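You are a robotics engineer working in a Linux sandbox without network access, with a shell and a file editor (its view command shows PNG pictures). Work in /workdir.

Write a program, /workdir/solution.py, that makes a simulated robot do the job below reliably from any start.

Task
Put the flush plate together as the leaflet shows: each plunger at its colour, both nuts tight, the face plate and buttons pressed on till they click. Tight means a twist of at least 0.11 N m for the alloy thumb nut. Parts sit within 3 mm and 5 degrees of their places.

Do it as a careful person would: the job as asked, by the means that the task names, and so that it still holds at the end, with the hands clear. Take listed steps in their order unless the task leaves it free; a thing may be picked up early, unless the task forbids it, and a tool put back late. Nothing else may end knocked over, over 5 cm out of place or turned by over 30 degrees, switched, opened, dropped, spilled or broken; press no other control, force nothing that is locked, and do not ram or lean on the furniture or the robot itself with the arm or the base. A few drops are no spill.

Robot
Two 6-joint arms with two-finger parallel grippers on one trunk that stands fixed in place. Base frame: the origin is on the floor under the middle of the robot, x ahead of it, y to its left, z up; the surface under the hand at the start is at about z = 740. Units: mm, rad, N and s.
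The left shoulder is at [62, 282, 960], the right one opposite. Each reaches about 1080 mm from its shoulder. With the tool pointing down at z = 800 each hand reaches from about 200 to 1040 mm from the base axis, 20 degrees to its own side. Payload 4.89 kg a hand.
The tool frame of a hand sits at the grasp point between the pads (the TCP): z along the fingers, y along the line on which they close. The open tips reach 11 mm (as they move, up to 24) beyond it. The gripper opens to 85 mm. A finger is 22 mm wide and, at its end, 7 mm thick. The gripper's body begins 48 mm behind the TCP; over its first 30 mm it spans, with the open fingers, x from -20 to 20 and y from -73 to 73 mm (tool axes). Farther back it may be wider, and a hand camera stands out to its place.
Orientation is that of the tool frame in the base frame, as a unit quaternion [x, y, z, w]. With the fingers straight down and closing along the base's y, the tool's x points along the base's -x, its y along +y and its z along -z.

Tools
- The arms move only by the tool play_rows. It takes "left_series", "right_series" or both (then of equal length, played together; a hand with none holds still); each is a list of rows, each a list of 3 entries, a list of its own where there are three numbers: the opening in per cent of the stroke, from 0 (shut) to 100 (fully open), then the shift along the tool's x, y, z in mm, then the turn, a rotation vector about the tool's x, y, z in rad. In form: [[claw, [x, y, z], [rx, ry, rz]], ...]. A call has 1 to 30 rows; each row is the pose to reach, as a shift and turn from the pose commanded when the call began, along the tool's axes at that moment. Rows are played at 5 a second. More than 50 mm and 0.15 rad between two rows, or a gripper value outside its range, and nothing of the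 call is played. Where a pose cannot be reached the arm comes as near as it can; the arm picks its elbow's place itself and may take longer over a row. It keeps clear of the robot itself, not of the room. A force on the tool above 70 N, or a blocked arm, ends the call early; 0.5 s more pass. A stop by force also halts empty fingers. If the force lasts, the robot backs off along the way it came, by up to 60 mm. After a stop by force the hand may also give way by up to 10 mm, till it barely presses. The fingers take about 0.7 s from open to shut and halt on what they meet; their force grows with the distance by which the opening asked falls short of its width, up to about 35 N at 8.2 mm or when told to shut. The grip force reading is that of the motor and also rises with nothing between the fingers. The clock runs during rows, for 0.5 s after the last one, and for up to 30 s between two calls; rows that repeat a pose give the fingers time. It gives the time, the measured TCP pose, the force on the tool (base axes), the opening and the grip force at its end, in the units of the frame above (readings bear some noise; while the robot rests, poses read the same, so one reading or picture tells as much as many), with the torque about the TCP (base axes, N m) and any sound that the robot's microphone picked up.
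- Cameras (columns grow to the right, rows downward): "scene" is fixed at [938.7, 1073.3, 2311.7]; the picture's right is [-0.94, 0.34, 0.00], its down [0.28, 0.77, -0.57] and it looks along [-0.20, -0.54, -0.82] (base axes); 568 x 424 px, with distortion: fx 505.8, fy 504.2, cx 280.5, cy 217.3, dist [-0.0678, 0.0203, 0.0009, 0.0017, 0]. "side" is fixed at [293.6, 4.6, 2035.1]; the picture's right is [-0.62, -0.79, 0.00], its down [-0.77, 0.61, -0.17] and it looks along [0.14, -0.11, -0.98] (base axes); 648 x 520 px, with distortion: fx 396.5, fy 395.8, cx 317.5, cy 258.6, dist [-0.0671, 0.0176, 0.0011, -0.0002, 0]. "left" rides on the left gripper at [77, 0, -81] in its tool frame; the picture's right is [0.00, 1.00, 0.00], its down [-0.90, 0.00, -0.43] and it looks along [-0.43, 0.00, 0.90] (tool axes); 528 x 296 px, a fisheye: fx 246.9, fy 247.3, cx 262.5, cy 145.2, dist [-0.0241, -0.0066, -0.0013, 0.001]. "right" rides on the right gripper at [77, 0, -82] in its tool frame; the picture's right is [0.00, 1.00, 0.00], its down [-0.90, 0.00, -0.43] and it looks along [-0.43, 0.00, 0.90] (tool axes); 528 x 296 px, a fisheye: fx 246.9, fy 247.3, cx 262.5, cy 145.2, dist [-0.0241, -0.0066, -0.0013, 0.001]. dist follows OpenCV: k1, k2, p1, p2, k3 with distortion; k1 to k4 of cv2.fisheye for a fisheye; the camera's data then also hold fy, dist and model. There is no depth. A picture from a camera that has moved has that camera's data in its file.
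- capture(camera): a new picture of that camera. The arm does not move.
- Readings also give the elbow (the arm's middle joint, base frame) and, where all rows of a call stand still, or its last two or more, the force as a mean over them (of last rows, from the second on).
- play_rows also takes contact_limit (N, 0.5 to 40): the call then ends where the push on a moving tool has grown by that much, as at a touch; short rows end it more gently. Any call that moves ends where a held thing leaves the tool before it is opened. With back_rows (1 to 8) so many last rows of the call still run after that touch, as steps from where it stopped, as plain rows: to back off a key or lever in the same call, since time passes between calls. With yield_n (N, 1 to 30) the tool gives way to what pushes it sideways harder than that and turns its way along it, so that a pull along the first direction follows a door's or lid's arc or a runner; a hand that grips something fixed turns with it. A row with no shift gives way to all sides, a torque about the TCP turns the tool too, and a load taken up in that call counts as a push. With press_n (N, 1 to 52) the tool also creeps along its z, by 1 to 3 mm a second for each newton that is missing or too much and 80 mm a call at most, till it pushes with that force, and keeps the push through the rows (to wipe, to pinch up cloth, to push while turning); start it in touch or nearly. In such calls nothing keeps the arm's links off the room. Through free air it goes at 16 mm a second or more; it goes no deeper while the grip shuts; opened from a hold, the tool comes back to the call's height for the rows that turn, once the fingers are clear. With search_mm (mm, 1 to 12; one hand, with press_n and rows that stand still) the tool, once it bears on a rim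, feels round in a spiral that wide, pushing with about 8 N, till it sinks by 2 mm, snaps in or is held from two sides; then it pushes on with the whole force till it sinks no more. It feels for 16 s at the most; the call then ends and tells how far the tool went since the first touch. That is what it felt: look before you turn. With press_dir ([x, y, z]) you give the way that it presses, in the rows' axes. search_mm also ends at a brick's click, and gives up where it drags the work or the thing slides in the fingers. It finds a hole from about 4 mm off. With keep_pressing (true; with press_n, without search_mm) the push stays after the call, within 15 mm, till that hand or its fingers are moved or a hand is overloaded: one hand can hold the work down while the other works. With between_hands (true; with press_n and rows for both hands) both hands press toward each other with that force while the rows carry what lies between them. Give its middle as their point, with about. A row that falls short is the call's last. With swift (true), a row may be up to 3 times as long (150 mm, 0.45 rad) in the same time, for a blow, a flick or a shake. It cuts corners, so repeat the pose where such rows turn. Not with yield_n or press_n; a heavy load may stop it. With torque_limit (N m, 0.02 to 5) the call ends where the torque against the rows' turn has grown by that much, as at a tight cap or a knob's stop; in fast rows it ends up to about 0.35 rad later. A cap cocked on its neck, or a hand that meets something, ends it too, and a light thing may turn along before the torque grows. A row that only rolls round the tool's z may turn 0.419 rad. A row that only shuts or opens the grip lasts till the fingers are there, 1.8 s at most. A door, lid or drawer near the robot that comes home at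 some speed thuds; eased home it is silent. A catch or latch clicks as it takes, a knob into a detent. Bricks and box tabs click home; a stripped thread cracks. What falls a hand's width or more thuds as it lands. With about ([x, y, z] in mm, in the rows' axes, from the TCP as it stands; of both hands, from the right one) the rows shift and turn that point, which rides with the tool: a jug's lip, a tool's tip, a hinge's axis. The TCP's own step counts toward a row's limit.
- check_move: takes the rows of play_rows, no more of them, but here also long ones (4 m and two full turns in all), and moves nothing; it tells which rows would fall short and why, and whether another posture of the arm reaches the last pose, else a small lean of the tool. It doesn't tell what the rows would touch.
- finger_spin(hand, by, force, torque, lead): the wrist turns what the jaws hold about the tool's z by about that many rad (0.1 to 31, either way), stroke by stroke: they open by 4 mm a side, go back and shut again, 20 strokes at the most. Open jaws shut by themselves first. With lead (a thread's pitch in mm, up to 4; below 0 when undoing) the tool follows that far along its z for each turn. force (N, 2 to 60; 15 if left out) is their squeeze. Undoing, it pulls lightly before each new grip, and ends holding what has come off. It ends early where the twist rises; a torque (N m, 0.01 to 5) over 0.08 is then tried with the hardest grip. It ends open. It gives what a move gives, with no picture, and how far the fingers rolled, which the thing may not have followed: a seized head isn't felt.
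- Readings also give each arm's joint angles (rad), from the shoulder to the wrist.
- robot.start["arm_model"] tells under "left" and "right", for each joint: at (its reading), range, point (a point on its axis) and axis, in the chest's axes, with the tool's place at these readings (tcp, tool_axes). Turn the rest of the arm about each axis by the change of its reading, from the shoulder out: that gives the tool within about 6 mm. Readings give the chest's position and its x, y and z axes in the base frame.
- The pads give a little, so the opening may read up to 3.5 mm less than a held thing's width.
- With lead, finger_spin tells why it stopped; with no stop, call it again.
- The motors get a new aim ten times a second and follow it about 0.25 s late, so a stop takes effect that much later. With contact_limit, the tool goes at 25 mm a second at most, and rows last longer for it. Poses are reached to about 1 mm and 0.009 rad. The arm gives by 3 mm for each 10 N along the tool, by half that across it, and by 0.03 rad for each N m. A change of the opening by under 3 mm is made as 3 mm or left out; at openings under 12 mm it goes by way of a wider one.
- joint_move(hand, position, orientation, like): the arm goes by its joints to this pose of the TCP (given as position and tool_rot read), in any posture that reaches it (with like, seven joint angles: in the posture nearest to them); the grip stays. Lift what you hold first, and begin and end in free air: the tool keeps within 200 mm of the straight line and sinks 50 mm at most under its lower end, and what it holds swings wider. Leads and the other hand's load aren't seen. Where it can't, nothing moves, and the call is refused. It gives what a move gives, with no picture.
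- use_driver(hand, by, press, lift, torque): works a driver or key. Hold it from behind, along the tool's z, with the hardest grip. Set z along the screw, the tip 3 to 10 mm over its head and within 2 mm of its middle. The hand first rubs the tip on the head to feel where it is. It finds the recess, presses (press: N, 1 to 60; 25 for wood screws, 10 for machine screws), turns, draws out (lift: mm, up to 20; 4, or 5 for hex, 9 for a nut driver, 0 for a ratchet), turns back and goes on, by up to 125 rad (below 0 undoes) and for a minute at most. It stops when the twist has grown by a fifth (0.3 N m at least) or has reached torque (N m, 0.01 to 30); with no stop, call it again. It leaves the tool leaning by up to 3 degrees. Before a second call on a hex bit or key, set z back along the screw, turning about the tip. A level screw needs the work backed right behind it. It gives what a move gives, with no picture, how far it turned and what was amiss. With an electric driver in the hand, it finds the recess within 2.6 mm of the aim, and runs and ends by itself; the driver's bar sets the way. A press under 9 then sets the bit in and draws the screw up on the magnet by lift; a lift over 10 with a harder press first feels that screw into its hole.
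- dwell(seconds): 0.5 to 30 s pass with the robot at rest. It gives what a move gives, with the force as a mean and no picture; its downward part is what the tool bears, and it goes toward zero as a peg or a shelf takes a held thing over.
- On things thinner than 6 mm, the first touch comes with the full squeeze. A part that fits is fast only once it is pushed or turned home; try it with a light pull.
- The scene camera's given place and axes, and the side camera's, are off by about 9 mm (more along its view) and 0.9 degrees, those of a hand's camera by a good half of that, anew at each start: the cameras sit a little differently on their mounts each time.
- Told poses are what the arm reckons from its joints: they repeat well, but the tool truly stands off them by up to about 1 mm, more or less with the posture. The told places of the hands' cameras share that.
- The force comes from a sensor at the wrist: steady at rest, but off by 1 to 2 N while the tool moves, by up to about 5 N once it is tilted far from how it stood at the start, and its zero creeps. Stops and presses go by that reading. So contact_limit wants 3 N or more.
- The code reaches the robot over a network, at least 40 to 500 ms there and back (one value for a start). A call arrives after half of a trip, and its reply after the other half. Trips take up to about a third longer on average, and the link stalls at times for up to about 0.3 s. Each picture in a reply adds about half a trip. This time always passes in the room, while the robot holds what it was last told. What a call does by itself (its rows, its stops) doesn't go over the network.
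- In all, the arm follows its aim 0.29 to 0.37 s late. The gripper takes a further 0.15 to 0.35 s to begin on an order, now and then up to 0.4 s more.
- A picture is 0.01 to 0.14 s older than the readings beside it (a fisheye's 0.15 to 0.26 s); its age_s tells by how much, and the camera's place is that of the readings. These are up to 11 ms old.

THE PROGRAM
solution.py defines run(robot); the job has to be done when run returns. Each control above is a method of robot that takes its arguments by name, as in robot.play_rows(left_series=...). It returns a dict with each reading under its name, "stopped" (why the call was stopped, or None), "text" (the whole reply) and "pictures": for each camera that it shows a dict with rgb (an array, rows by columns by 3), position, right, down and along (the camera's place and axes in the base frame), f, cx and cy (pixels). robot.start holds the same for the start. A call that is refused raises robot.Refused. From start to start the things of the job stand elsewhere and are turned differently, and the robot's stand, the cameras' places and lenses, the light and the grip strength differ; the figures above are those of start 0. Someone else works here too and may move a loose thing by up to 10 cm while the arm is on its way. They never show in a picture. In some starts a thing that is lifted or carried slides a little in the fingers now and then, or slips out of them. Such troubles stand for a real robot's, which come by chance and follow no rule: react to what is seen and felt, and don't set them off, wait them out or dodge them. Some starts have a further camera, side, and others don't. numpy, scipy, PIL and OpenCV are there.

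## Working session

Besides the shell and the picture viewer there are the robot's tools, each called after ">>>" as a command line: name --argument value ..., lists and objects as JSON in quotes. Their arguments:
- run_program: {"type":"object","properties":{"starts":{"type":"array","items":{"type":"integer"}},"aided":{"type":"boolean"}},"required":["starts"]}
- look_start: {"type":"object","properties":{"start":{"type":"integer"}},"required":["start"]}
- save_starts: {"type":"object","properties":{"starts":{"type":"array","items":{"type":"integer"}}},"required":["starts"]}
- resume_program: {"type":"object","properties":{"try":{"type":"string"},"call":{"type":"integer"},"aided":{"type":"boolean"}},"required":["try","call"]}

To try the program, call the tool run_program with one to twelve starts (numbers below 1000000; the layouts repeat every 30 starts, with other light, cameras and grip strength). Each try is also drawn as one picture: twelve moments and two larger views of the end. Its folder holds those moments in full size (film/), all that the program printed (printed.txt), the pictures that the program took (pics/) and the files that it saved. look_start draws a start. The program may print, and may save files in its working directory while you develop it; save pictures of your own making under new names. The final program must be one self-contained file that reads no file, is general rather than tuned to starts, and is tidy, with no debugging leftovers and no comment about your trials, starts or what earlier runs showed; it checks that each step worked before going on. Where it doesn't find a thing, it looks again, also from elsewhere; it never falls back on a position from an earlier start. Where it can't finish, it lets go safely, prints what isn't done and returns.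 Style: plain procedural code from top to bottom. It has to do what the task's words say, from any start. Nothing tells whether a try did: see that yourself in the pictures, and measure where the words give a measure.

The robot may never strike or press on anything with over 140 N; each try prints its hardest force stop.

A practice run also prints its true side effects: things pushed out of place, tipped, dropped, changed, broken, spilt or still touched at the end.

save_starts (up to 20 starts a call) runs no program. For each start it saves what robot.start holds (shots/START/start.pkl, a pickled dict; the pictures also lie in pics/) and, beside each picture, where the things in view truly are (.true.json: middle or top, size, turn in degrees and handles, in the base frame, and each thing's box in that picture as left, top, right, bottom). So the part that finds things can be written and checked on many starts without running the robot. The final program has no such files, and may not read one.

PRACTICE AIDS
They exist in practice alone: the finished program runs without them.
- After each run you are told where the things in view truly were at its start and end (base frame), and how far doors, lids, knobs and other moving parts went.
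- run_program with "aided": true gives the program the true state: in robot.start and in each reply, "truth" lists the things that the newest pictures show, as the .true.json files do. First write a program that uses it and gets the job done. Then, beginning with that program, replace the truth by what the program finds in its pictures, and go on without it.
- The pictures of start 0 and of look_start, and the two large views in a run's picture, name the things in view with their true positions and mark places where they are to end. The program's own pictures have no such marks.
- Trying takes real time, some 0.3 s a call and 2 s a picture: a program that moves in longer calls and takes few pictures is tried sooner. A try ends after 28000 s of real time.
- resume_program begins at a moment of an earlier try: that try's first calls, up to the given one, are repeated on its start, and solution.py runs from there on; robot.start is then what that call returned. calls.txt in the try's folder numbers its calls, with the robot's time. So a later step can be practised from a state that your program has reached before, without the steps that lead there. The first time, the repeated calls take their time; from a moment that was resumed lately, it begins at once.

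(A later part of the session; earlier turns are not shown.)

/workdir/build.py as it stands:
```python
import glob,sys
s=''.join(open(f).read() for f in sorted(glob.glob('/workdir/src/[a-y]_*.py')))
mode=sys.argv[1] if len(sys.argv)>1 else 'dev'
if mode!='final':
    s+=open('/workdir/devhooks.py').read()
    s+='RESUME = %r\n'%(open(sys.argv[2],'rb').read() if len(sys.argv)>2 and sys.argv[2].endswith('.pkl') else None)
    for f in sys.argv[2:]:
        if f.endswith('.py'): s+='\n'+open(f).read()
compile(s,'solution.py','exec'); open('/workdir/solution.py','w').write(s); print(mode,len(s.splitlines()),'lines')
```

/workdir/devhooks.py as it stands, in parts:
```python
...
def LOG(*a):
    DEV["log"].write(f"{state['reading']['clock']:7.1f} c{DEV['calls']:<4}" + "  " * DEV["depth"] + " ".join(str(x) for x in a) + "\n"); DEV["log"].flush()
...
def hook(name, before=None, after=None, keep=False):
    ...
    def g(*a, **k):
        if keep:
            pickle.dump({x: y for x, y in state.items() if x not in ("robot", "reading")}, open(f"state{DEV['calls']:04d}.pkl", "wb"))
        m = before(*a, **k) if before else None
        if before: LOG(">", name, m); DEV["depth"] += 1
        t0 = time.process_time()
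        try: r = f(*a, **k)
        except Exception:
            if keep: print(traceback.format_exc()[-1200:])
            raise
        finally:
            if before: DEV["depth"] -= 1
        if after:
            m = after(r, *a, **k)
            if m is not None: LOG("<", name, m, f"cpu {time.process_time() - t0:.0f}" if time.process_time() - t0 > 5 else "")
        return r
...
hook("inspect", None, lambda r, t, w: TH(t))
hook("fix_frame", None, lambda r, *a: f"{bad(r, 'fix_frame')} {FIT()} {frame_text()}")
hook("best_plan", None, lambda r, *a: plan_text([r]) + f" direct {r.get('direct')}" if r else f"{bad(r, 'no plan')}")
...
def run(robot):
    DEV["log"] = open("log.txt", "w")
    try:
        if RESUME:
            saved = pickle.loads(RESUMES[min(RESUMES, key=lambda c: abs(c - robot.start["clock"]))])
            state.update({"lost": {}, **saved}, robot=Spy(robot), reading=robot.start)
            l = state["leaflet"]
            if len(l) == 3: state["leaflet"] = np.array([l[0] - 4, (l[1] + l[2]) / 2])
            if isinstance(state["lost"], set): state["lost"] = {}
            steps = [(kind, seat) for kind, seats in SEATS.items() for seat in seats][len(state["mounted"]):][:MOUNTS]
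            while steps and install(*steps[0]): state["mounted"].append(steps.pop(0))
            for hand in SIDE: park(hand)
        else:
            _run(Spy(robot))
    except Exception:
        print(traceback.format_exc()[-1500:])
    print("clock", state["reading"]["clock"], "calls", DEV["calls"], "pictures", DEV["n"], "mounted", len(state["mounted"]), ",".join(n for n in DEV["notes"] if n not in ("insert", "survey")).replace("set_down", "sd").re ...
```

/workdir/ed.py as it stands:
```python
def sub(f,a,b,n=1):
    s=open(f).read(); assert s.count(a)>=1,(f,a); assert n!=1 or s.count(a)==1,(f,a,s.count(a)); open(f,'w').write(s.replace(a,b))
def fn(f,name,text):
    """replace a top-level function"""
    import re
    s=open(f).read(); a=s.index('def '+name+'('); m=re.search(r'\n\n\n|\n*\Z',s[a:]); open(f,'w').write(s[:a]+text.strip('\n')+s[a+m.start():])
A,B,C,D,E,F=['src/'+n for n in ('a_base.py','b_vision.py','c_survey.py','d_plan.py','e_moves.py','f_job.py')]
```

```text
truly, at the start (base frame, mm): mounting frame middle [701.0, -68.0, 767.0], turned -140.0 degrees; retaining bar middle [824.0, 292.0, 753.0], turned 78.0 degrees; return spring middle [536.0, 183.0, 753.0], turned 92.0 degrees; blue plunger middle [717.0, 362.0, 772.0], turned -174.0 degrees; return spring middle [596.0, 107.0, 753.0], turned -138.0 degrees; green plunger middle [694.0, 241.0, 772.0], turned 123.0 degrees; face plate middle [724.0, -412.0, 755.0], turned -99.0 degrees; alloy thumb nut middle [601.0, 365.0, 754.0], turned -82.0 degrees; large flush button middle [595.0, -286.0, 759.0], turned 158.0 degrees; alloy thumb nut middle [621.0, 171.0, 754.0], turned 126.0 degrees; small flush button middle [505.0, -414.0, 755.0], turned -103.0 degrees; flush plate fittings board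 middle [675.0, -404.0, 744.0], turned -99.0 degrees; flush plate parts board middle [717.0, 260.0, 755.0], turned -91.0 degrees
truly, at the end (base frame, mm): mounting frame middle [701.0, -68.0, 767.0], turned -140.0 degrees; retaining bar middle [824.0, 292.0, 753.0], turned 78.0 degrees; return spring middle [536.0, 183.0, 753.0], turned 92.0 degrees; blue plunger middle [717.0, 362.0, 772.0], turned -174.0 degrees; return spring middle [735.0, -40.0, 785.0], turned -9.0 degrees; green plunger middle [694.0, 241.0, 772.0], turned 123.0 degrees; face plate middle [724.0, -412.0, 755.0], turned -99.0 degrees; alloy thumb nut middle [601.0, 365.0, 754.0], turned -82.0 degrees; large flush button middle [595.0, -286.0, 759.0], turned 158.0 degrees; alloy thumb nut middle [621.0, 171.0, 754.0], turned 126.0 degrees; small flush button middle [505.0, -414.0, 755.0], turned -103.0 degrees; flush plate leaflet middle [995.0, -95.0, 873.0], turned -91.0 degrees; flush plate parts board middle [717.0, 260.0, 755.0], turned -91.0 degrees; flush plate fittings board middle [675.0, -404.0, 744.0], turned -99.0 degrees
Traceback (most recent call last):
  File "solution.py", line 1788, in g
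    try: r = f(*a, **k)
             ~^^^^^^^^^
  File "solution.py", line 1670, in install
    elif not insert(hand, seat):
             ~~~~~~^^^^^^^^^^^^
  File "solution.py", line 1788, in g
    try: r = f(*a, **k)
             ~^^^^^^^^^
  File "solution.py", line 1485, in insert
    if kind != "plate" and not fix_frame([view], least=max(0.45 - 0.1 * state["alarms"], 0.25)):
                               ~~~~~~~~~^^^^^^^^^^^^^^^^^^^^^^^^^^^^^^^^^^^^^^^^^^^^^^^^^^^^^^^
  File "solution.py", line 1795, in g
    m = after(r, *a, **k)
TypeError: <lambda>() got an unexpected keyword argument 'least'

Traceback (most recent call last):
  File "solution.py", line 1872, in run
    _run(Spy(robot))
    ~~~~^^^^^^^^^^^^
  File "solution.py", line 1742, in run
    while steps and install(*steps[0]):
                    ~~~~~~~^^^^^^^^^^^
  File "solution.py", line 1788, in g
    try: r = f(*a, **k)
             ~^^^^^^^^^
  File "solution.py", line 1670, in install
    elif not insert(hand, seat):
             ~~~~~~^^^^^^^^^^^^
  File "solution.py", line 1788, in g
    try: r = f(*a, **k)
             ~^^^^^^^^^
  File "solution.py", line 1485, in insert
    if kind != "plate" and not fix_frame([view], least=max(0.45 - 0.1 * state["alarms"], 0.25)):
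                               ~~~~~~~~~^^^^^^^^^^^^^^^^^^^^^^^^^^^^^^^^^^^^^^^^^^^^^^^^^^^^^^^
  File "solution.py", line 1795, in g
    m = after(r, *a, **k)
TypeError: <lambda>() got an unexpected keyword argument 'least'

clock 97.2 calls 56 pictures 25 mounted 0

start 328: the program ran to its end; ended at 134 s after 67 calls; force stops 0; side effects: fp full spring is still touched; picture: runs/030_start328/film.png
truly, at the start (base frame, mm): mounting frame middle [756.0, -59.0, 767.0], turned 163.0 degrees; retaining bar middle [867.0, 271.0, 753.0], turned -65.0 degrees; return spring middle [502.0, 371.0, 753.0], turned -102.0 degrees; blue plunger middle [725.0, 382.0, 772.0], turned -155.0 degrees; return spring middle [625.0, 290.0, 762.0], turned 43.0 degrees; green plunger middle [725.0, 233.0, 772.0], turned 4.0 degrees; face plate middle [793.0, -347.0, 755.0], turned -84.0 degrees; alloy thumb nut middle [658.0, 360.0, 754.0], turned -17.0 degrees; large flush button middle [556.0, -193.0, 750.0], turned 135.0 degrees; alloy thumb nut middle [616.0, 186.0, 754.0], turned -45.0 degrees; small flush button middle [640.0, -471.0, 759.0], turned 5.0 degrees; flush plate fittings board middle [744.0, -352.0, 744.0], turned -84.0 degrees; flush plate parts board middle [765.0, 300.0, 755.0], turned -91.0 degrees
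truly, at the end (base frame, mm): mounting frame middle [727.0, -50.0, 767.0], turned 163.0 degrees; retaining bar middle [867.0, 271.0, 753.0], turned -65.0 degrees; return spring middle [771.0, -63.0, 786.0], turned -134.0 degrees; blue plunger middle [725.0, 382.0, 772.0], turned -155.0 degrees; return spring middle [625.0, 290.0, 762.0], turned 43.0 degrees; green plunger middle [725.0, 233.0, 772.0], turned 4.0 degrees; face plate middle [793.0, -347.0, 755.0], turned -84.0 degrees; alloy thumb nut middle [658.0, 360.0, 754.0], turned -17.0 degrees; large flush button middle [556.0, -193.0, 750.0], turned 135.0 degrees; alloy thumb nut middle [616.0, 186.0, 754.0], turned -45.0 degrees; small flush button middle [640.0, -471.0, 759.0], turned 5.0 degrees; flush plate leaflet middle [1043.0, -10.0, 873.0], turned -90.0 degrees; flush plate fittings board middle [744.0, -352.0, 744.0], turned -84.0 degrees; flush plate parts board middle [765.0, 300.0, 755.0], turned -91.0 degrees
Traceback (most recent call last):
  File "solution.py", line 1788, in g
    try: r = f(*a, **k)
             ~^^^^^^^^^
  File "solution.py", line 1670, in install
    elif not insert(hand, seat):
             ~~~~~~^^^^^^^^^^^^
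  File "solution.py", line 1788, in g
    try: r = f(*a, **k)
             ~^^^^^^^^^
  File "solution.py", line 1485, in insert
    if kind != "plate" and not fix_frame([view], least=max(0.45 - 0.1 * state["alarms"], 0.25)):
                               ~~~~~~~~~^^^^^^^^^^^^^^^^^^^^^^^^^^^^^^^^^^^^^^^^^^^^^^^^^^^^^^^
  File "solution.py", line 1795, in g
    m = after(r, *a, **k)
TypeError: <lambda>() got an unexpected keyword argument 'least'

Traceback (most recent call last):
  File "solution.py", line 1872, in run
    _run(Spy(robot))
    ~~~~^^^^^^^^^^^^
  File "solution.py", line 1742, in run
    while steps and install(*steps[0]):
                    ~~~~~~~^^^^^^^^^^^
  File "solution.py", line 1788, in g
    try: r = f(*a, **k)
             ~^^^^^^^^^
  File "solution.py", line 1670, in install
    elif not insert(hand, seat):
             ~~~~~~^^^^^^^^^^^^
  File "solution.py", line 1788, in g
    try: r = f(*a, **k)
             ~^^^^^^^^^
  File "solution.py", line 1485, in insert
    if kind != "plate" and not fix_frame([view], least=max(0.45 - 0.1 * state["alarms"], 0.25)):
                               ~~~~~~~~~^^^^^^^^^^^^^^^^^^^^^^^^^^^^^^^^^^^^^^^^^^^^^^^^^^^^^^^
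  File "solution.py", line 1795, in g
    m = after(r, *a, **k)
TypeError: <lambda>() got an unexpected keyword argument 'least'

clock 133.8 calls 67 pictures 27 mounted 0

start 329: the program ran to its end; ended at 159 s after 69 calls; force stops 0; side effects: fp half spring is still touched; picture: runs/030_start329/film.png
truly, at the start (base frame, mm): mounting frame middle [813.0, 137.0, 767.0], turned -166.0 degrees; retaining bar middle [982.0, 439.0, 752.0], turned 158.0 degrees; return spring middle [614.0, 306.0, 753.0], turned 37.0 degrees; blue plunger middle [833.0, 600.0, 763.0], turned -165.0 degrees; return spring middle [610.0, 373.0, 753.0], turned 164.0 degrees; green plunger middle [797.0, 419.0, 772.0], turned -114.0 degrees; face plate middle [863.0, -236.0, 755.0], turned -6.0 degrees; alloy thumb nut middle [664.0, 504.0, 750.0], turned -89.0 degrees; large flush button middle [689.0, -43.0, 756.0], turned -104.0 degrees; alloy thumb nut middle [719.0, 355.0, 754.0], turned -91.0 degrees; small flush button middle [659.0, -230.0, 759.0], turned 92.0 degrees; flush plate fittings board middle [792.0, -206.0, 744.0], turned -97.0 degrees; flush plate parts board middle [825.0, 448.0, 755.0], turned -91.0 degrees
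truly, at the end (base frame, mm): mounting frame middle [750.0, 93.0, 767.0], turned -166.0 degrees; retaining bar middle [982.0, 439.0, 752.0], turned 158.0 degrees; return spring middle [614.0, 306.0, 753.0], turned 37.0 degrees; blue plunger middle [833.0, 600.0, 763.0], turned -165.0 degrees; return spring middle [792.0, 103.0, 785.0], turned 163.0 degrees; green plunger middle [797.0, 419.0, 772.0], turned -114.0 degrees; face plate middle [863.0, -236.0, 755.0], turned -6.0 degrees; alloy thumb nut middle [664.0, 504.0, 750.0], turned -89.0 degrees; large flush button middle [689.0, -43.0, 756.0], turned -104.0 degrees; alloy thumb nut middle [719.0, 355.0, 754.0], turned -91.0 degrees; small flush button middle [659.0, -230.0, 759.0], turned 92.0 degrees; flush plate leaflet middle [1093.0, 140.0, 873.0], turned -90.0 degrees; flush plate fittings board middle [792.0, -206.0, 744.0], turned -97.0 degrees; flush plate parts board middle [825.0, 448.0, 755.0], turned -91.0 degrees
Traceback (most recent call last):
  File "solution.py", line 1788, in g
    try: r = f(*a, **k)
             ~^^^^^^^^^
  File "solution.py", line 1670, in install
    elif not insert(hand, seat):
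             ~~~~~~^^^^^^^^^^^^
  File "solution.py", line 1788, in g
    try: r = f(*a, **k)
             ~^^^^^^^^^
  File "solution.py", line 1485, in insert
    if kind != "plate" and not fix_frame([view], least=max(0.45 - 0.1 * state["alarms"], 0.25)):
                               ~~~~~~~~~^^^^^^^^^^^^^^^^^^^^^^^^^^^^^^^^^^^^^^^^^^^^^^^^^^^^^^^
  File "solution.py", line 1795, in g
    m = after(r, *a, **k)
TypeError: <lambda>() got an unexpected keyword argument 'least'

Traceback (most recent call last):
  File "solution.py", line 1872, in run
    _run(Spy(robot))
    ~~~~^^^^^^^^^^^^
  File "solution.py", line 1742, in run
    while steps and install(*steps[0]):
                    ~~~~~~~^^^^^^^^^^^
  File "solution.py", line 1788, in g
    try: r = f(*a, **k)
             ~^^^^^^^^^
  File "solution.py", line 1670, in install
    elif not insert(hand, seat):
             ~~~~~~^^^^^^^^^^^^
  File "solution.py", line 1788, in g
    try: r = f(*a, **k)
             ~^^^^^^^^^
  File "solution.py", line 1485, in insert
    if kind != "plate" and not fix_frame([view], least=max(0.45 - 0.1 * state["alarms"], 0.25)):
                               ~~~~~~~~~^^^^^^^^^^^^^^^^^^^^^^^^^^^^^^^^^^^^^^^^^^^^^^^^^^^^^^^
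  File "solution.py", line 1795, in g
    m = after(r, *a, **k)
TypeError: <lambda>() got an unexpected keyword argument 'least'

clock 158.6 calls 69 pictures 27 mounted 0

start 330: the program ran to its end; ended at 153 s after 73 calls; force stops 0; side effects: fp full spring is still touched; picture: runs/030_start330/film.png
truly, at the start (base frame, mm): mounting frame middle [755.0, 99.0, 767.0], turned -149.0 degrees; retaining bar middle [813.0, 470.0, 753.0], turned 63.0 degrees; return spring middle [595.0, 511.0, 753.0], turned 88.0 degrees; blue plunger middle [706.0, 551.0, 763.0], turned -157.0 degrees; return spring middle [520.0, 264.0, 753.0], turned 65.0 degrees; green plunger middle [731.0, 318.0, 772.0], turned 61.0 degrees; face plate middle [837.0, -284.0, 754.0], turned 91.0 degrees; alloy thumb nut middle [654.0, 422.0, 754.0], turned -156.0 degrees; large flush button middle [615.0, -168.0, 759.0], turned 156.0 degrees; alloy thumb nut middle [660.0, 272.0, 754.0], turned 63.0 degrees; small flush button middle [654.0, -359.0, 757.0], turned 76.0 degrees; flush plate parts board middle [768.0, 403.0, 755.0], turned -90.0 degrees; flush plate fittings board middle [760.0, -220.0, 744.0], turned -92.0 degrees
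truly, at the end (base frame, mm): mounting frame middle [755.0, 99.0, 767.0], turned -149.0 degrees; retaining bar middle [813.0, 470.0, 753.0], turned 63.0 degrees; return spring middle [793.0, 122.0, 787.0], turned -96.0 degrees; blue plunger middle [706.0, 551.0, 763.0], turned -157.0 degrees; return spring middle [520.0, 264.0, 753.0], turned 65.0 degrees; green plunger middle [731.0, 318.0, 772.0], turned 61.0 degrees; face plate middle [837.0, -284.0, 754.0], turned 91.0 degrees; alloy thumb nut middle [654.0, 422.0, 754.0], turned -156.0 degrees; large flush button middle [615.0, -168.0, 759.0], turned 156.0 degrees; alloy thumb nut middle [660.0, 272.0, 754.0], turned 63.0 degrees; small flush button middle [654.0, -359.0, 757.0], turned 76.0 degrees; flush plate leaflet middle [1050.0, 93.0, 873.0], turned -90.0 degrees; flush plate parts board middle [768.0, 403.0, 755.0], turned -90.0 degrees; flush plate fittings board middle [760.0, -220.0, 744.0], turned -92.0 degrees
Traceback (most recent call last):
  File "solution.py", line 1788, in g
    try: r = f(*a, **k)
             ~^^^^^^^^^
  File "solution.py", line 1670, in install
    elif not insert(hand, seat):
             ~~~~~~^^^^^^^^^^^^
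  File "solution.py", line 1788, in g
    try: r = f(*a, **k)
             ~^^^^^^^^^
  File "solution.py", line 1485, in insert
    if kind != "plate" and not fix_frame([view], least=max(0.45 - 0.1 * state["alarms"], 0.25)):
                               ~~~~~~~~~^^^^^^^^^^^^^^^^^^^^^^^^^^^^^^^^^^^^^^^^^^^^^^^^^^^^^^^
  File "solution.py", line 1795, in g
    m = after(r, *a, **k)
TypeError: <lambda>() got an unexpected keyword argument 'least'

Traceback (most recent call last):
  File "solution.py", line 1872, in run
    _run(Spy(robot))
    ~~~~^^^^^^^^^^^^
  File "solution.py", line 1742, in run
    while steps and install(*steps[0]):
                    ~~~~~~~^^^^^^^^^^^
  File "solution.py", line 1788, in g
    try: r = f(*a, **k)
             ~^^^^^^^^^
  File "solution.py", line 1670, in install
    elif not insert(hand, seat):
             ~~~~~~^^^^^^^^^^^^
  File "solution.py", line 1788, in g
    try: r = f(*a, **k)
             ~^^^^^^^^^
  File "solution.py", line 1485, in insert
    if kind != "plate" and not fix_frame([view], least=max(0.45 - 0.1 * state["alarms"], 0.25)):
                               ~~~~~~~~~^^^^^^^^^^^^^^^^^^^^^^^^^^^^^^^^^^^^^^^^^^^^^^^^^^^^^^^
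  File "solution.py", line 1795, in g
    m = after(r, *a, **k)
TypeError: <lambda>() got an unexpected keyword argument 'least'

clock 152.8 calls 73 pictures 29 mounted 0 sd spring

start 331: the program ran to its end; ended at 179 s after 84 calls; force stops 0; side effects: fp full spring is still touched; picture: runs/030_start331/film.png
truly, at the start (base frame, mm): mounting frame middle [846.0, -50.0, 767.0], turned 79.0 degrees; retaining bar middle [893.0, 377.0, 753.0], turned -178.0 degrees; return spring middle [640.0, 340.0, 753.0], turned 91.0 degrees; blue plunger middle [808.0, 280.0, 772.0], turned -18.0 degrees; return spring middle [640.0, 173.0, 753.0], turned -100.0 degrees; green plunger middle [798.0, 178.0, 772.0], turned -90.0 degrees; face plate middle [864.0, -374.0, 755.0], turned -91.0 degrees; alloy thumb nut middle [690.0, 400.0, 745.0], turned 100.0 degrees; large flush button middle [673.0, -253.0, 759.0], turned -13.0 degrees; alloy thumb nut middle [738.0, 176.0, 754.0], turned -54.0 degrees; small flush button middle [720.0, -390.0, 759.0], turned 92.0 degrees; flush plate fittings board middle [814.0, -374.0, 744.0], turned -91.0 degrees; flush plate parts board middle [818.0, 253.0, 755.0], turned -90.0 degrees
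truly, at the end (base frame, mm): mounting frame middle [811.0, -18.0, 767.0], turned 79.0 degrees; retaining bar middle [893.0, 377.0, 753.0], turned -178.0 degrees; return spring middle [803.0, -62.0, 785.0], turned -1.0 degrees; blue plunger middle [808.0, 280.0, 772.0], turned -18.0 degrees; return spring middle [640.0, 173.0, 753.0], turned -100.0 degrees; green plunger middle [798.0, 178.0, 772.0], turned -90.0 degrees; face plate middle [864.0, -374.0, 755.0], turned -91.0 degrees; alloy thumb nut middle [690.0, 400.0, 745.0], turned 100.0 degrees; large flush button middle [673.0, -253.0, 759.0], turned -13.0 degrees; alloy thumb nut middle [738.0, 176.0, 754.0], turned -54.0 degrees; small flush button middle [720.0, -390.0, 759.0], turned 92.0 degrees; flush plate leaflet middle [1089.0, -84.0, 873.0], turned -90.0 degrees; flush plate fittings board middle [814.0, -374.0, 744.0], turned -91.0 degrees; flush plate parts board middle [818.0, 253.0, 755.0], turned -90.0 degrees
Traceback (most recent call last):
  File "solution.py", line 1788, in g
    try: r = f(*a, **k)
             ~^^^^^^^^^
  File "solution.py", line 1670, in install
    elif not insert(hand, seat):
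             ~~~~~~^^^^^^^^^^^^
  File "solution.py", line 1788, in g
    try: r = f(*a, **k)
             ~^^^^^^^^^
  File "solution.py", line 1485, in insert
    if kind != "plate" and not fix_frame([view], least=max(0.45 - 0.1 * state["alarms"], 0.25)):
                               ~~~~~~~~~^^^^^^^^^^^^^^^^^^^^^^^^^^^^^^^^^^^^^^^^^^^^^^^^^^^^^^^
  File "solution.py", line 1795, in g
    m = after(r, *a, **k)
TypeError: <lambda>() got an unexpected keyword argument 'least'

Traceback (most recent call last):
  File "solution.py", line 1872, in run
    _run(Spy(robot))
    ~~~~^^^^^^^^^^^^
  File "solution.py", line 1742, in run
    while steps and install(*steps[0]):
                    ~~~~~~~^^^^^^^^^^^
  File "solution.py", line 1788, in g
    try: r = f(*a, **k)
             ~^^^^^^^^^
  File "solution.py", line 1670, in install
    elif not insert(hand, seat):
             ~~~~~~^^^^^^^^^^^^
  File "solution.py", line 1788, in g
    try: r = f(*a, **k)
             ~^^^^^^^^^
  File "solution.py", line 1485, in insert
    if kind != "plate" and not fix_frame([view], least=max(0.45 - 0.1 * state["alarms"], 0.25)):
                               ~~~~~~~~~^^^^^^^^^^^^^^^^^^^^^^^^^^^^^^^^^^^^^^^^^^^^^^^^^^^^^^^
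  File "solution.py", line 1795, in g
    m = after(r, *a, **k)
TypeError: <lambda>() got an unexpected keyword argument 'least'

clock 179.0 calls 84 pictures 31 mounted 0 sd spring

start 332: the program ran to its end; ended at 123 s after 56 calls; force stops 0; side effects: fp half spring is still touched; picture: runs/030_start332/film.png
truly, at the start (base frame, mm): mounting frame middle [710.0, 0.0, 767.0], turned -172.0 degrees; retaining bar middle [855.0, 420.0, 753.0], turned 58.0 degrees; return spring middle [643.0, 440.0, 762.0], turned 162.0 degrees; blue plunger middle [718.0, 427.0, 772.0], turned -23.0 degrees; return spring middle [541.0, 241.0, 753.0], turned -63.0 degrees; green plunger middle [752.0, 267.0, 772.0], turned -89.0 degrees; face plate middle [808.0, -304.0, 755.0], turned -83.0 degrees; alloy thumb nut middle [608.0, 389.0, 745.0], turned -27.0 degrees; large flush button middle [652.0, -269.0, 759.0], turned -83.0 degrees; alloy thumb nut middle [682.0, 217.0, 754.0], turned 149.0 degrees; small flush button middle [615.0, -364.0, 759.0], turned 76.0 degrees; flush plate fittings board middle [759.0, -311.0, 744.0], turned -83.0 degrees; flush plate parts board middle [771.0, 342.0, 755.0], turned -89.0 degrees
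truly, at the end (base frame, mm): mounting frame middle [710.0, 0.0, 767.0], turned -172.0 degrees; retaining bar middle [855.0, 420.0, 753.0], turned 58.0 degrees; return spring middle [643.0, 440.0, 762.0], turned 162.0 degrees; blue plunger middle [718.0, 427.0, 772.0], turned -23.0 degrees; return spring middle [755.0, 7.0, 786.0], turned -54.0 degrees; green plunger middle [752.0, 267.0, 772.0], turned -89.0 degrees; face plate middle [808.0, -304.0, 755.0], turned -83.0 degrees; alloy thumb nut middle [608.0, 389.0, 745.0], turned -27.0 degrees; large flush button middle [652.0, -269.0, 759.0], turned -83.0 degrees; alloy thumb nut middle [682.0, 217.0, 754.0], turned 149.0 degrees; small flush button middle [615.0, -364.0, 759.0], turned 76.0 degrees; flush plate leaflet middle [1049.0, 73.0, 873.0], turned -90.0 degrees; flush plate fittings board middle [759.0, -311.0, 744.0], turned -83.0 degrees; flush plate parts board middle [771.0, 342.0, 755.0], turned -89.0 degrees
Traceback (most recent call last):
  File "solution.py", line 1788, in g
    try: r = f(*a, **k)
             ~^^^^^^^^^
  File "solution.py", line 1670, in install
    elif not insert(hand, seat):
             ~~~~~~^^^^^^^^^^^^
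  File "solution.py", line 1788, in g
    try: r = f(*a, **k)
             ~^^^^^^^^^
  File "solution.py", line 1485, in insert
    if kind != "plate" and not fix_frame([view], least=max(0.45 - 0.1 * state["alarms"], 0.25)):
                               ~~~~~~~~~^^^^^^^^^^^^^^^^^^^^^^^^^^^^^^^^^^^^^^^^^^^^^^^^^^^^^^^
  File "solution.py", line 1795, in g
    m = after(r, *a, **k)
TypeError: <lambda>() got an unexpected keyword argument 'least'

Traceback (most recent call last):
  File "solution.py", line 1872, in run
    _run(Spy(robot))
    ~~~~^^^^^^^^^^^^
  File "solution.py", line 1742, in run
    while steps and install(*steps[0]):
                    ~~~~~~~^^^^^^^^^^^
  File "solution.py", line 1788, in g
    try: r = f(*a, **k)
             ~^^^^^^^^^
  File "solution.py", line 1670, in install
    elif not insert(hand, seat):
             ~~~~~~^^^^^^^^^^^^
  File "solution.py", line 1788, in g
    try: r = f(*a, **k)
             ~^^^^^^^^^
  File "solution.py", line 1485, in insert
    if kind != "plate" and not fix_frame([view], least=max(0.45 - 0.1 * state["alarms"], 0.25)):
                               ~~~~~~~~~^^^^^^^^^^^^^^^^^^^^^^^^^^^^^^^^^^^^^^^^^^^^^^^^^^^^^^^
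  File "solution.py", line 1795, in g
    m = after(r, *a, **k)
TypeError: <lambda>() got an unexpected keyword argument 'least'

clock 122.4 calls 56 pictures 25 mounted 0

start 333: the program ran to its end; ended at 212 s after 80 calls; force stops 0; side effects: fp half spring is still touched; picture: runs/030_start333/film.png
truly, at the start (base frame, mm): mounting frame middle [656.0, -39.0, 767.0], turned 14.0 degrees; retaining bar middle [806.0, 285.0, 753.0], turned 6.0 degrees; return spring middle [535.0, 244.0, 753.0], turned 21.0 degrees; blue plunger middle [729.0, 451.0, 763.0], turned -48.0 degrees; return spring middle [609.0, 308.0, 762.0], turned -113.0 degrees; green plunger middle [657.0, 238.0, 772.0], turned -98.0 degrees; face plate middle [728.0, -364.0, 755.0], turned -97.0 degrees; alloy thumb nut middle [596.0, 448.0, 749.0], turned 178.0 degrees; large flush button middle [558.0, -224.0, 759.0], turned 73.0 degrees; alloy thumb nut middle [570.0, 161.0, 750.0], turned -32.0 degrees; small flush button middle [510.0, -453.0, 758.0], turned 133.0 degrees; flush plate fittings board middle [678.0, -358.0, 744.0], turned -97.0 degrees; flush plate parts board middle [718.0, 303.0, 755.0], turned -90.0 degrees
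truly, at the end (base frame, mm): mounting frame middle [656.0, -39.0, 767.0], turned 14.0 degrees; retaining bar middle [806.0, 285.0, 753.0], turned 6.0 degrees; return spring middle [511.0, 194.0, 753.0], turned 23.0 degrees; blue plunger middle [729.0, 451.0, 763.0], turned -48.0 degrees; return spring middle [615.0, -51.0, 783.0], turned -98.0 degrees; green plunger middle [657.0, 238.0, 772.0], turned -98.0 degrees; face plate middle [728.0, -364.0, 755.0], turned -97.0 degrees; alloy thumb nut middle [596.0, 448.0, 749.0], turned 178.0 degrees; large flush button middle [558.0, -224.0, 759.0], turned 73.0 degrees; alloy thumb nut middle [570.0, 161.0, 750.0], turned -32.0 degrees; small flush button middle [510.0, -453.0, 758.0], turned 133.0 degrees; flush plate fittings board middle [678.0, -358.0, 744.0], turned -97.0 degrees; flush plate leaflet middle [966.0, -71.0, 873.0], turned -93.0 degrees; flush plate parts board middle [718.0, 303.0, 755.0], turned -90.0 degrees
Traceback (most recent call last):
  File "solution.py", line 1788, in g
    try: r = f(*a, **k)
             ~^^^^^^^^^
  File "solution.py", line 1670, in install
    elif not insert(hand, seat):
             ~~~~~~^^^^^^^^^^^^
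  File "solution.py", line 1788, in g
    try: r = f(*a, **k)
             ~^^^^^^^^^
  File "solution.py", line 1485, in insert
    if kind != "plate" and not fix_frame([view], least=max(0.45 - 0.1 * state["alarms"], 0.25)):
                               ~~~~~~~~~^^^^^^^^^^^^^^^^^^^^^^^^^^^^^^^^^^^^^^^^^^^^^^^^^^^^^^^
  File "solution.py", line 1795, in g
    m = after(r, *a, **k)
TypeError: <lambda>() got an unexpected keyword argument 'least'

Traceback (most recent call last):
  File "solution.py", line 1872, in run
    _run(Spy(robot))
    ~~~~^^^^^^^^^^^^
  File "solution.py", line 1742, in run
    while steps and install(*steps[0]):
                    ~~~~~~~^^^^^^^^^^^
  File "solution.py", line 1788, in g
    try: r = f(*a, **k)
             ~^^^^^^^^^
  File "solution.py", line 1670, in install
    elif not insert(hand, seat):
             ~~~~~~^^^^^^^^^^^^
  File "solution.py", line 1788, in g
    try: r = f(*a, **k)
             ~^^^^^^^^^
  File "solution.py", line 1485, in insert
    if kind != "plate" and not fix_frame([view], least=max(0.45 - 0.1 * state["alarms"], 0.25)):
                               ~~~~~~~~~^^^^^^^^^^^^^^^^^^^^^^^^^^^^^^^^^^^^^^^^^^^^^^^^^^^^^^^
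  File "solution.py", line 1795, in g
    m = after(r, *a, **k)
TypeError: <lambda>() got an unexpected keyword argument 'least'

clock 211.0 calls 80 pictures 36 mounted 0 COMB spring

start 334: the program ran to its end; ended at 120 s after 56 calls; force stops 0; side effects: fp half spring is still touched; picture: runs/030_start334/film.png
truly, at the start (base frame, mm): mounting frame middle [712.0, -1.0, 767.0], turned 76.0 degrees; retaining bar middle [797.0, 372.0, 753.0], turned 110.0 degrees; return spring middle [491.0, 408.0, 753.0], turned 96.0 degrees; blue plunger middle [618.0, 340.0, 772.0], turned -13.0 degrees; return spring middle [435.0, 154.0, 753.0], turned -125.0 degrees; green plunger middle [660.0, 266.0, 772.0], turned 178.0 degrees; face plate middle [758.0, -342.0, 755.0], turned -177.0 degrees; alloy thumb nut middle [562.0, 361.0, 754.0], turned 116.0 degrees; large flush button middle [529.0, -291.0, 759.0], turned 161.0 degrees; alloy thumb nut middle [579.0, 158.0, 750.0], turned 20.0 degrees; small flush button middle [523.0, -448.0, 759.0], turned 53.0 degrees; flush plate parts board middle [668.0, 303.0, 755.0], turned -90.0 degrees; flush plate fittings board middle [668.0, -318.0, 744.0], turned -91.0 degrees; flush plate leaflet middle [936.0, -11.0, 873.0], turned -90.0 degrees
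truly, at the end (base frame, mm): mounting frame middle [712.0, -1.0, 767.0], turned 76.0 degrees; retaining bar middle [797.0, 372.0, 753.0], turned 110.0 degrees; return spring middle [491.0, 408.0, 753.0], turned 96.0 degrees; blue plunger middle [618.0, 340.0, 772.0], turned -13.0 degrees; return spring middle [701.0, -46.0, 787.0], turned 146.0 degrees; green plunger middle [660.0, 266.0, 772.0], turned 178.0 degrees; face plate middle [758.0, -342.0, 755.0], turned -177.0 degrees; alloy thumb nut middle [562.0, 361.0, 754.0], turned 116.0 degrees; large flush button middle [529.0, -291.0, 759.0], turned 161.0 degrees; alloy thumb nut middle [579.0, 158.0, 750.0], turned 20.0 degrees; small flush button middle [523.0, -448.0, 759.0], turned 53.0 degrees; flush plate leaflet middle [936.0, -11.0, 873.0], turned -90.0 degrees; flush plate fittings board middle [668.0, -318.0, 744.0], turned -91.0 degrees; flush plate parts board middle [668.0, 303.0, 755.0], turned -90.0 degrees
Traceback (most recent call last):
  File "solution.py", line 1788, in g
    try: r = f(*a, **k)
             ~^^^^^^^^^
  File "solution.py", line 1670, in install
    elif not insert(hand, seat):
             ~~~~~~^^^^^^^^^^^^
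  File "solution.py", line 1788, in g
    try: r = f(*a, **k)
             ~^^^^^^^^^
  File "solution.py", line 1485, in insert
    if kind != "plate" and not fix_frame([view], least=max(0.45 - 0.1 * state["alarms"], 0.25)):
                               ~~~~~~~~~^^^^^^^^^^^^^^^^^^^^^^^^^^^^^^^^^^^^^^^^^^^^^^^^^^^^^^^
  File "solution.py", line 1795, in g
    m = after(r, *a, **k)
TypeError: <lambda>() got an unexpected keyword argument 'least'

Traceback (most recent call last):
  File "solution.py", line 1872, in run
    _run(Spy(robot))
    ~~~~^^^^^^^^^^^^
  File "solution.py", line 1742, in run
    while steps and install(*steps[0]):
                    ~~~~~~~^^^^^^^^^^^
  File "solution.py", line 1788, in g
    try: r = f(*a, **k)
             ~^^^^^^^^^
  File "solution.py", line 1670, in install
    elif not insert(hand, seat):
             ~~~~~~^^^^^^^^^^^^
  File "solution.py", line 1788, in g
    try: r = f(*a, **k)
             ~^^^^^^^^^
  File "solution.py", line 1485, in insert
    if kind != "plate" and not fix_frame([view], least=max(0.45 - 0.1 * state["alarms"], 0.25)):
                               ~~~~~~~~~^^^^^^^^^^^^^^^^^^^^^^^^^^^^^^^^^^^^^^^^^^^^^^^^^^^^^^^
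  File "solution.py", line 1795, in g
    m = after(r, *a, **k)
TypeError: <lambda>() got an unexpected keyword argument 'least'

clock 119.3 calls 56 pictures 25 mounted 0

start 335: the program ran to its end; ended at 104 s after 56 calls; force stops 0; side effects: fp full spring is still touched; picture: runs/030_start335/film.png
truly, at the start (base frame, mm): mounting frame middle [687.0, 50.0, 767.0], turned -2.0 degrees; retaining bar middle [818.0, 389.0, 753.0], turned 1.0 degrees; return spring middle [633.0, 374.0, 762.0], turned 16.0 degrees; blue plunger middle [704.0, 527.0, 772.0], turned 171.0 degrees; return spring middle [419.0, 298.0, 753.0], turned -131.0 degrees; green plunger middle [721.0, 331.0, 772.0], turned -141.0 degrees; face plate middle [747.0, -258.0, 755.0], turned -84.0 degrees; alloy thumb nut middle [627.0, 548.0, 750.0], turned -157.0 degrees; large flush button middle [569.0, -172.0, 759.0], turned -46.0 degrees; alloy thumb nut middle [516.0, 273.0, 745.0], turned -179.0 degrees; small flush button middle [571.0, -300.0, 759.0], turned -126.0 degrees; flush plate parts board middle [718.0, 403.0, 755.0], turned -90.0 degrees; flush plate fittings board middle [697.0, -263.0, 744.0], turned -84.0 degrees
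truly, at the end (base frame, mm): mounting frame middle [687.0, 50.0, 767.0], turned -2.0 degrees; retaining bar middle [818.0, 389.0, 753.0], turned 1.0 degrees; return spring middle [642.0, 52.0, 785.0], turned -1.0 degrees; blue plunger middle [704.0, 527.0, 772.0], turned 171.0 degrees; return spring middle [419.0, 298.0, 753.0], turned -131.0 degrees; green plunger middle [721.0, 331.0, 772.0], turned -141.0 degrees; face plate middle [747.0, -258.0, 755.0], turned -84.0 degrees; alloy thumb nut middle [627.0, 548.0, 750.0], turned -157.0 degrees; large flush button middle [569.0, -172.0, 759.0], turned -46.0 degrees; alloy thumb nut middle [516.0, 273.0, 745.0], turned -179.0 degrees; small flush button middle [571.0, -300.0, 759.0], turned -126.0 degrees; flush plate fittings board middle [697.0, -263.0, 744.0], turned -84.0 degrees; flush plate leaflet middle [993.0, 90.0, 873.0], turned -90.0 degrees; flush plate parts board middle [718.0, 403.0, 755.0], turned -90.0 degrees
Traceback (most recent call last):
  File "solution.py", line 1788, in g
    try: r = f(*a, **k)
             ~^^^^^^^^^
  File "solution.py", line 1670, in install
    elif not insert(hand, seat):
             ~~~~~~^^^^^^^^^^^^
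  File "solution.py", line 1788, in g
    try: r = f(*a, **k)
             ~^^^^^^^^^
  File "solution.py", line 1485, in insert
    if kind != "plate" and not fix_frame([view], least=max(0.45 - 0.1 * state["alarms"], 0.25)):
                               ~~~~~~~~~^^^^^^^^^^^^^^^^^^^^^^^^^^^^^^^^^^^^^^^^^^^^^^^^^^^^^^^
  File "solution.py", line 1795, in g
    m = after(r, *a, **k)
TypeError: <lambda>() got an unexpected keyword argument 'least'

Traceback (most recent call last):
  File "solution.py", line 1872, in run
    _run(Spy(robot))
    ~~~~^^^^^^^^^^^^
  File "solution.py", line 1742, in run
    while steps and install(*steps[0]):
                    ~~~~~~~^^^^^^^^^^^
  File "solution.py", line 1788, in g
    try: r = f(*a, **k)
             ~^^^^^^^^^
  File "solution.py", line 1670, in install
    elif not insert(hand, seat):
             ~~~~~~^^^^^^^^^^^^
  File "solution.py", line 1788, in g
    try: r = f(*a, **k)
             ~^^^^^^^^^
  File "solution.py", line 1485, in insert
    if kind != "plate" and not fix_frame([view], least=max(0.45 - 0.1 * state["alarms"], 0.25)):
                               ~~~~~~~~~^^^^^^^^^^^^^^^^^^^^^^^^^^^^^^^^^^^^^^^^^^^^^^^^^^^^^^^
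  File "solution.py", line 1795, in g
    m = after(r, *a, **k)
TypeError: <lambda>() got an unexpected keyword argument 'least'

clock 103.8 calls 56 pictures 25 mounted 0
```

```bash
cd /workdir && python3 - <<'E'
from ed import *
sub('devhooks.py','hook("fix_frame", None, lambda r, *a:','hook("fix_frame", None, lambda r, *a, **k:')
sub('devhooks.py','            if keep: print(traceback.format_exc()[-1200:])\n','            if keep: LOG(traceback.format_exc())\n')
sub('devhooks.py','print(traceback.format_exc()[-1500:])','print(traceback.format_exc()[-400:])')
E
echo "unaided: 025 300-311 10/12; 029 312-323 11/12 (323 glare); 030 324-335 0/12 (logging hook TypeError)" > tally.txt
python3 build.py dev
```

```text
dev 1876 lines
```

>>> run_program --starts '[323]'

```text
start 323: the program ran to its end; ended at 849 s after 294 calls; force stops 0; side effects: none; picture: runs/031_start323/film.png
truly, at the start (base frame, mm): mounting frame middle [746.0, 30.0, 767.0], turned 83.0 degrees; retaining bar middle [856.0, 305.0, 753.0], turned 170.0 degrees; return spring middle [634.0, 225.0, 762.0], turned -22.0 degrees; blue plunger middle [719.0, 426.0, 772.0], turned -52.0 degrees; return spring middle [629.0, 427.0, 762.0], turned -105.0 degrees; green plunger middle [639.0, 263.0, 763.0], turned 44.0 degrees; face plate middle [858.0, -294.0, 755.0], turned -169.0 degrees; alloy thumb nut middle [619.0, 486.0, 754.0], turned -36.0 degrees; large flush button middle [600.0, -192.0, 759.0], turned 172.0 degrees; alloy thumb nut middle [508.0, 228.0, 745.0], turned -54.0 degrees; small flush button middle [634.0, -358.0, 759.0], turned 98.0 degrees; flush plate fittings board middle [716.0, -251.0, 744.0], turned -89.0 degrees; flush plate parts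 board middle [718.0, 353.0, 755.0], turned -90.0 degrees
truly, at the end (base frame, mm): mounting frame middle [746.0, 30.0, 767.0], turned 84.0 degrees; retaining bar middle [746.0, 30.0, 779.0], turned 84.0 degrees; return spring middle [742.0, -14.0, 757.0], turned -179.0 degrees; blue plunger middle [742.0, -15.0, 773.0], turned -163.0 degrees; return spring middle [752.0, 75.0, 757.0], turned 143.0 degrees; green plunger middle [751.0, 75.0, 773.0], turned -154.0 degrees; face plate middle [746.0, 30.0, 793.0], turned 84.0 degrees; alloy thumb nut middle [756.0, 121.0, 788.0], turned -173.0 degrees; large flush button middle [742.0, -15.0, 798.0], turned -119.0 degrees; alloy thumb nut middle [736.0, -61.0, 788.0], turned -176.0 degrees; small flush button middle [751.0, 75.0, 798.0], turned -177.0 degrees; flush plate parts board middle [718.0, 353.0, 755.0], turned -90.0 degrees; flush plate fittings board middle [716.0, -251.0, 744.0], turned -89.0 degrees
clock 848.8 calls 294 pictures 89 mounted 10 sd green,sd green
```

```bash
cd /workdir; grep "fix_frame" runs/031_start323/log.txt | tail -2 | cut -c1-150; echo "031 323 again 1/1" >> tally.txt
```

```text
  796.6 c266     < fix_frame True support 0.58 shift [0.34, 0.39, 0.0] turn [0.0, 0.0, 0.06] [746.1  29.6 740. ] tilt 0.0 yaw 84.0  
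  831.2 c286     < fix_frame True support 0.52 shift [-0.11, -0.93, 0.0] turn [0.0, 0.0, 0.33] [747.1  29.4 740. ] tilt 0.0 yaw 84.4  
```

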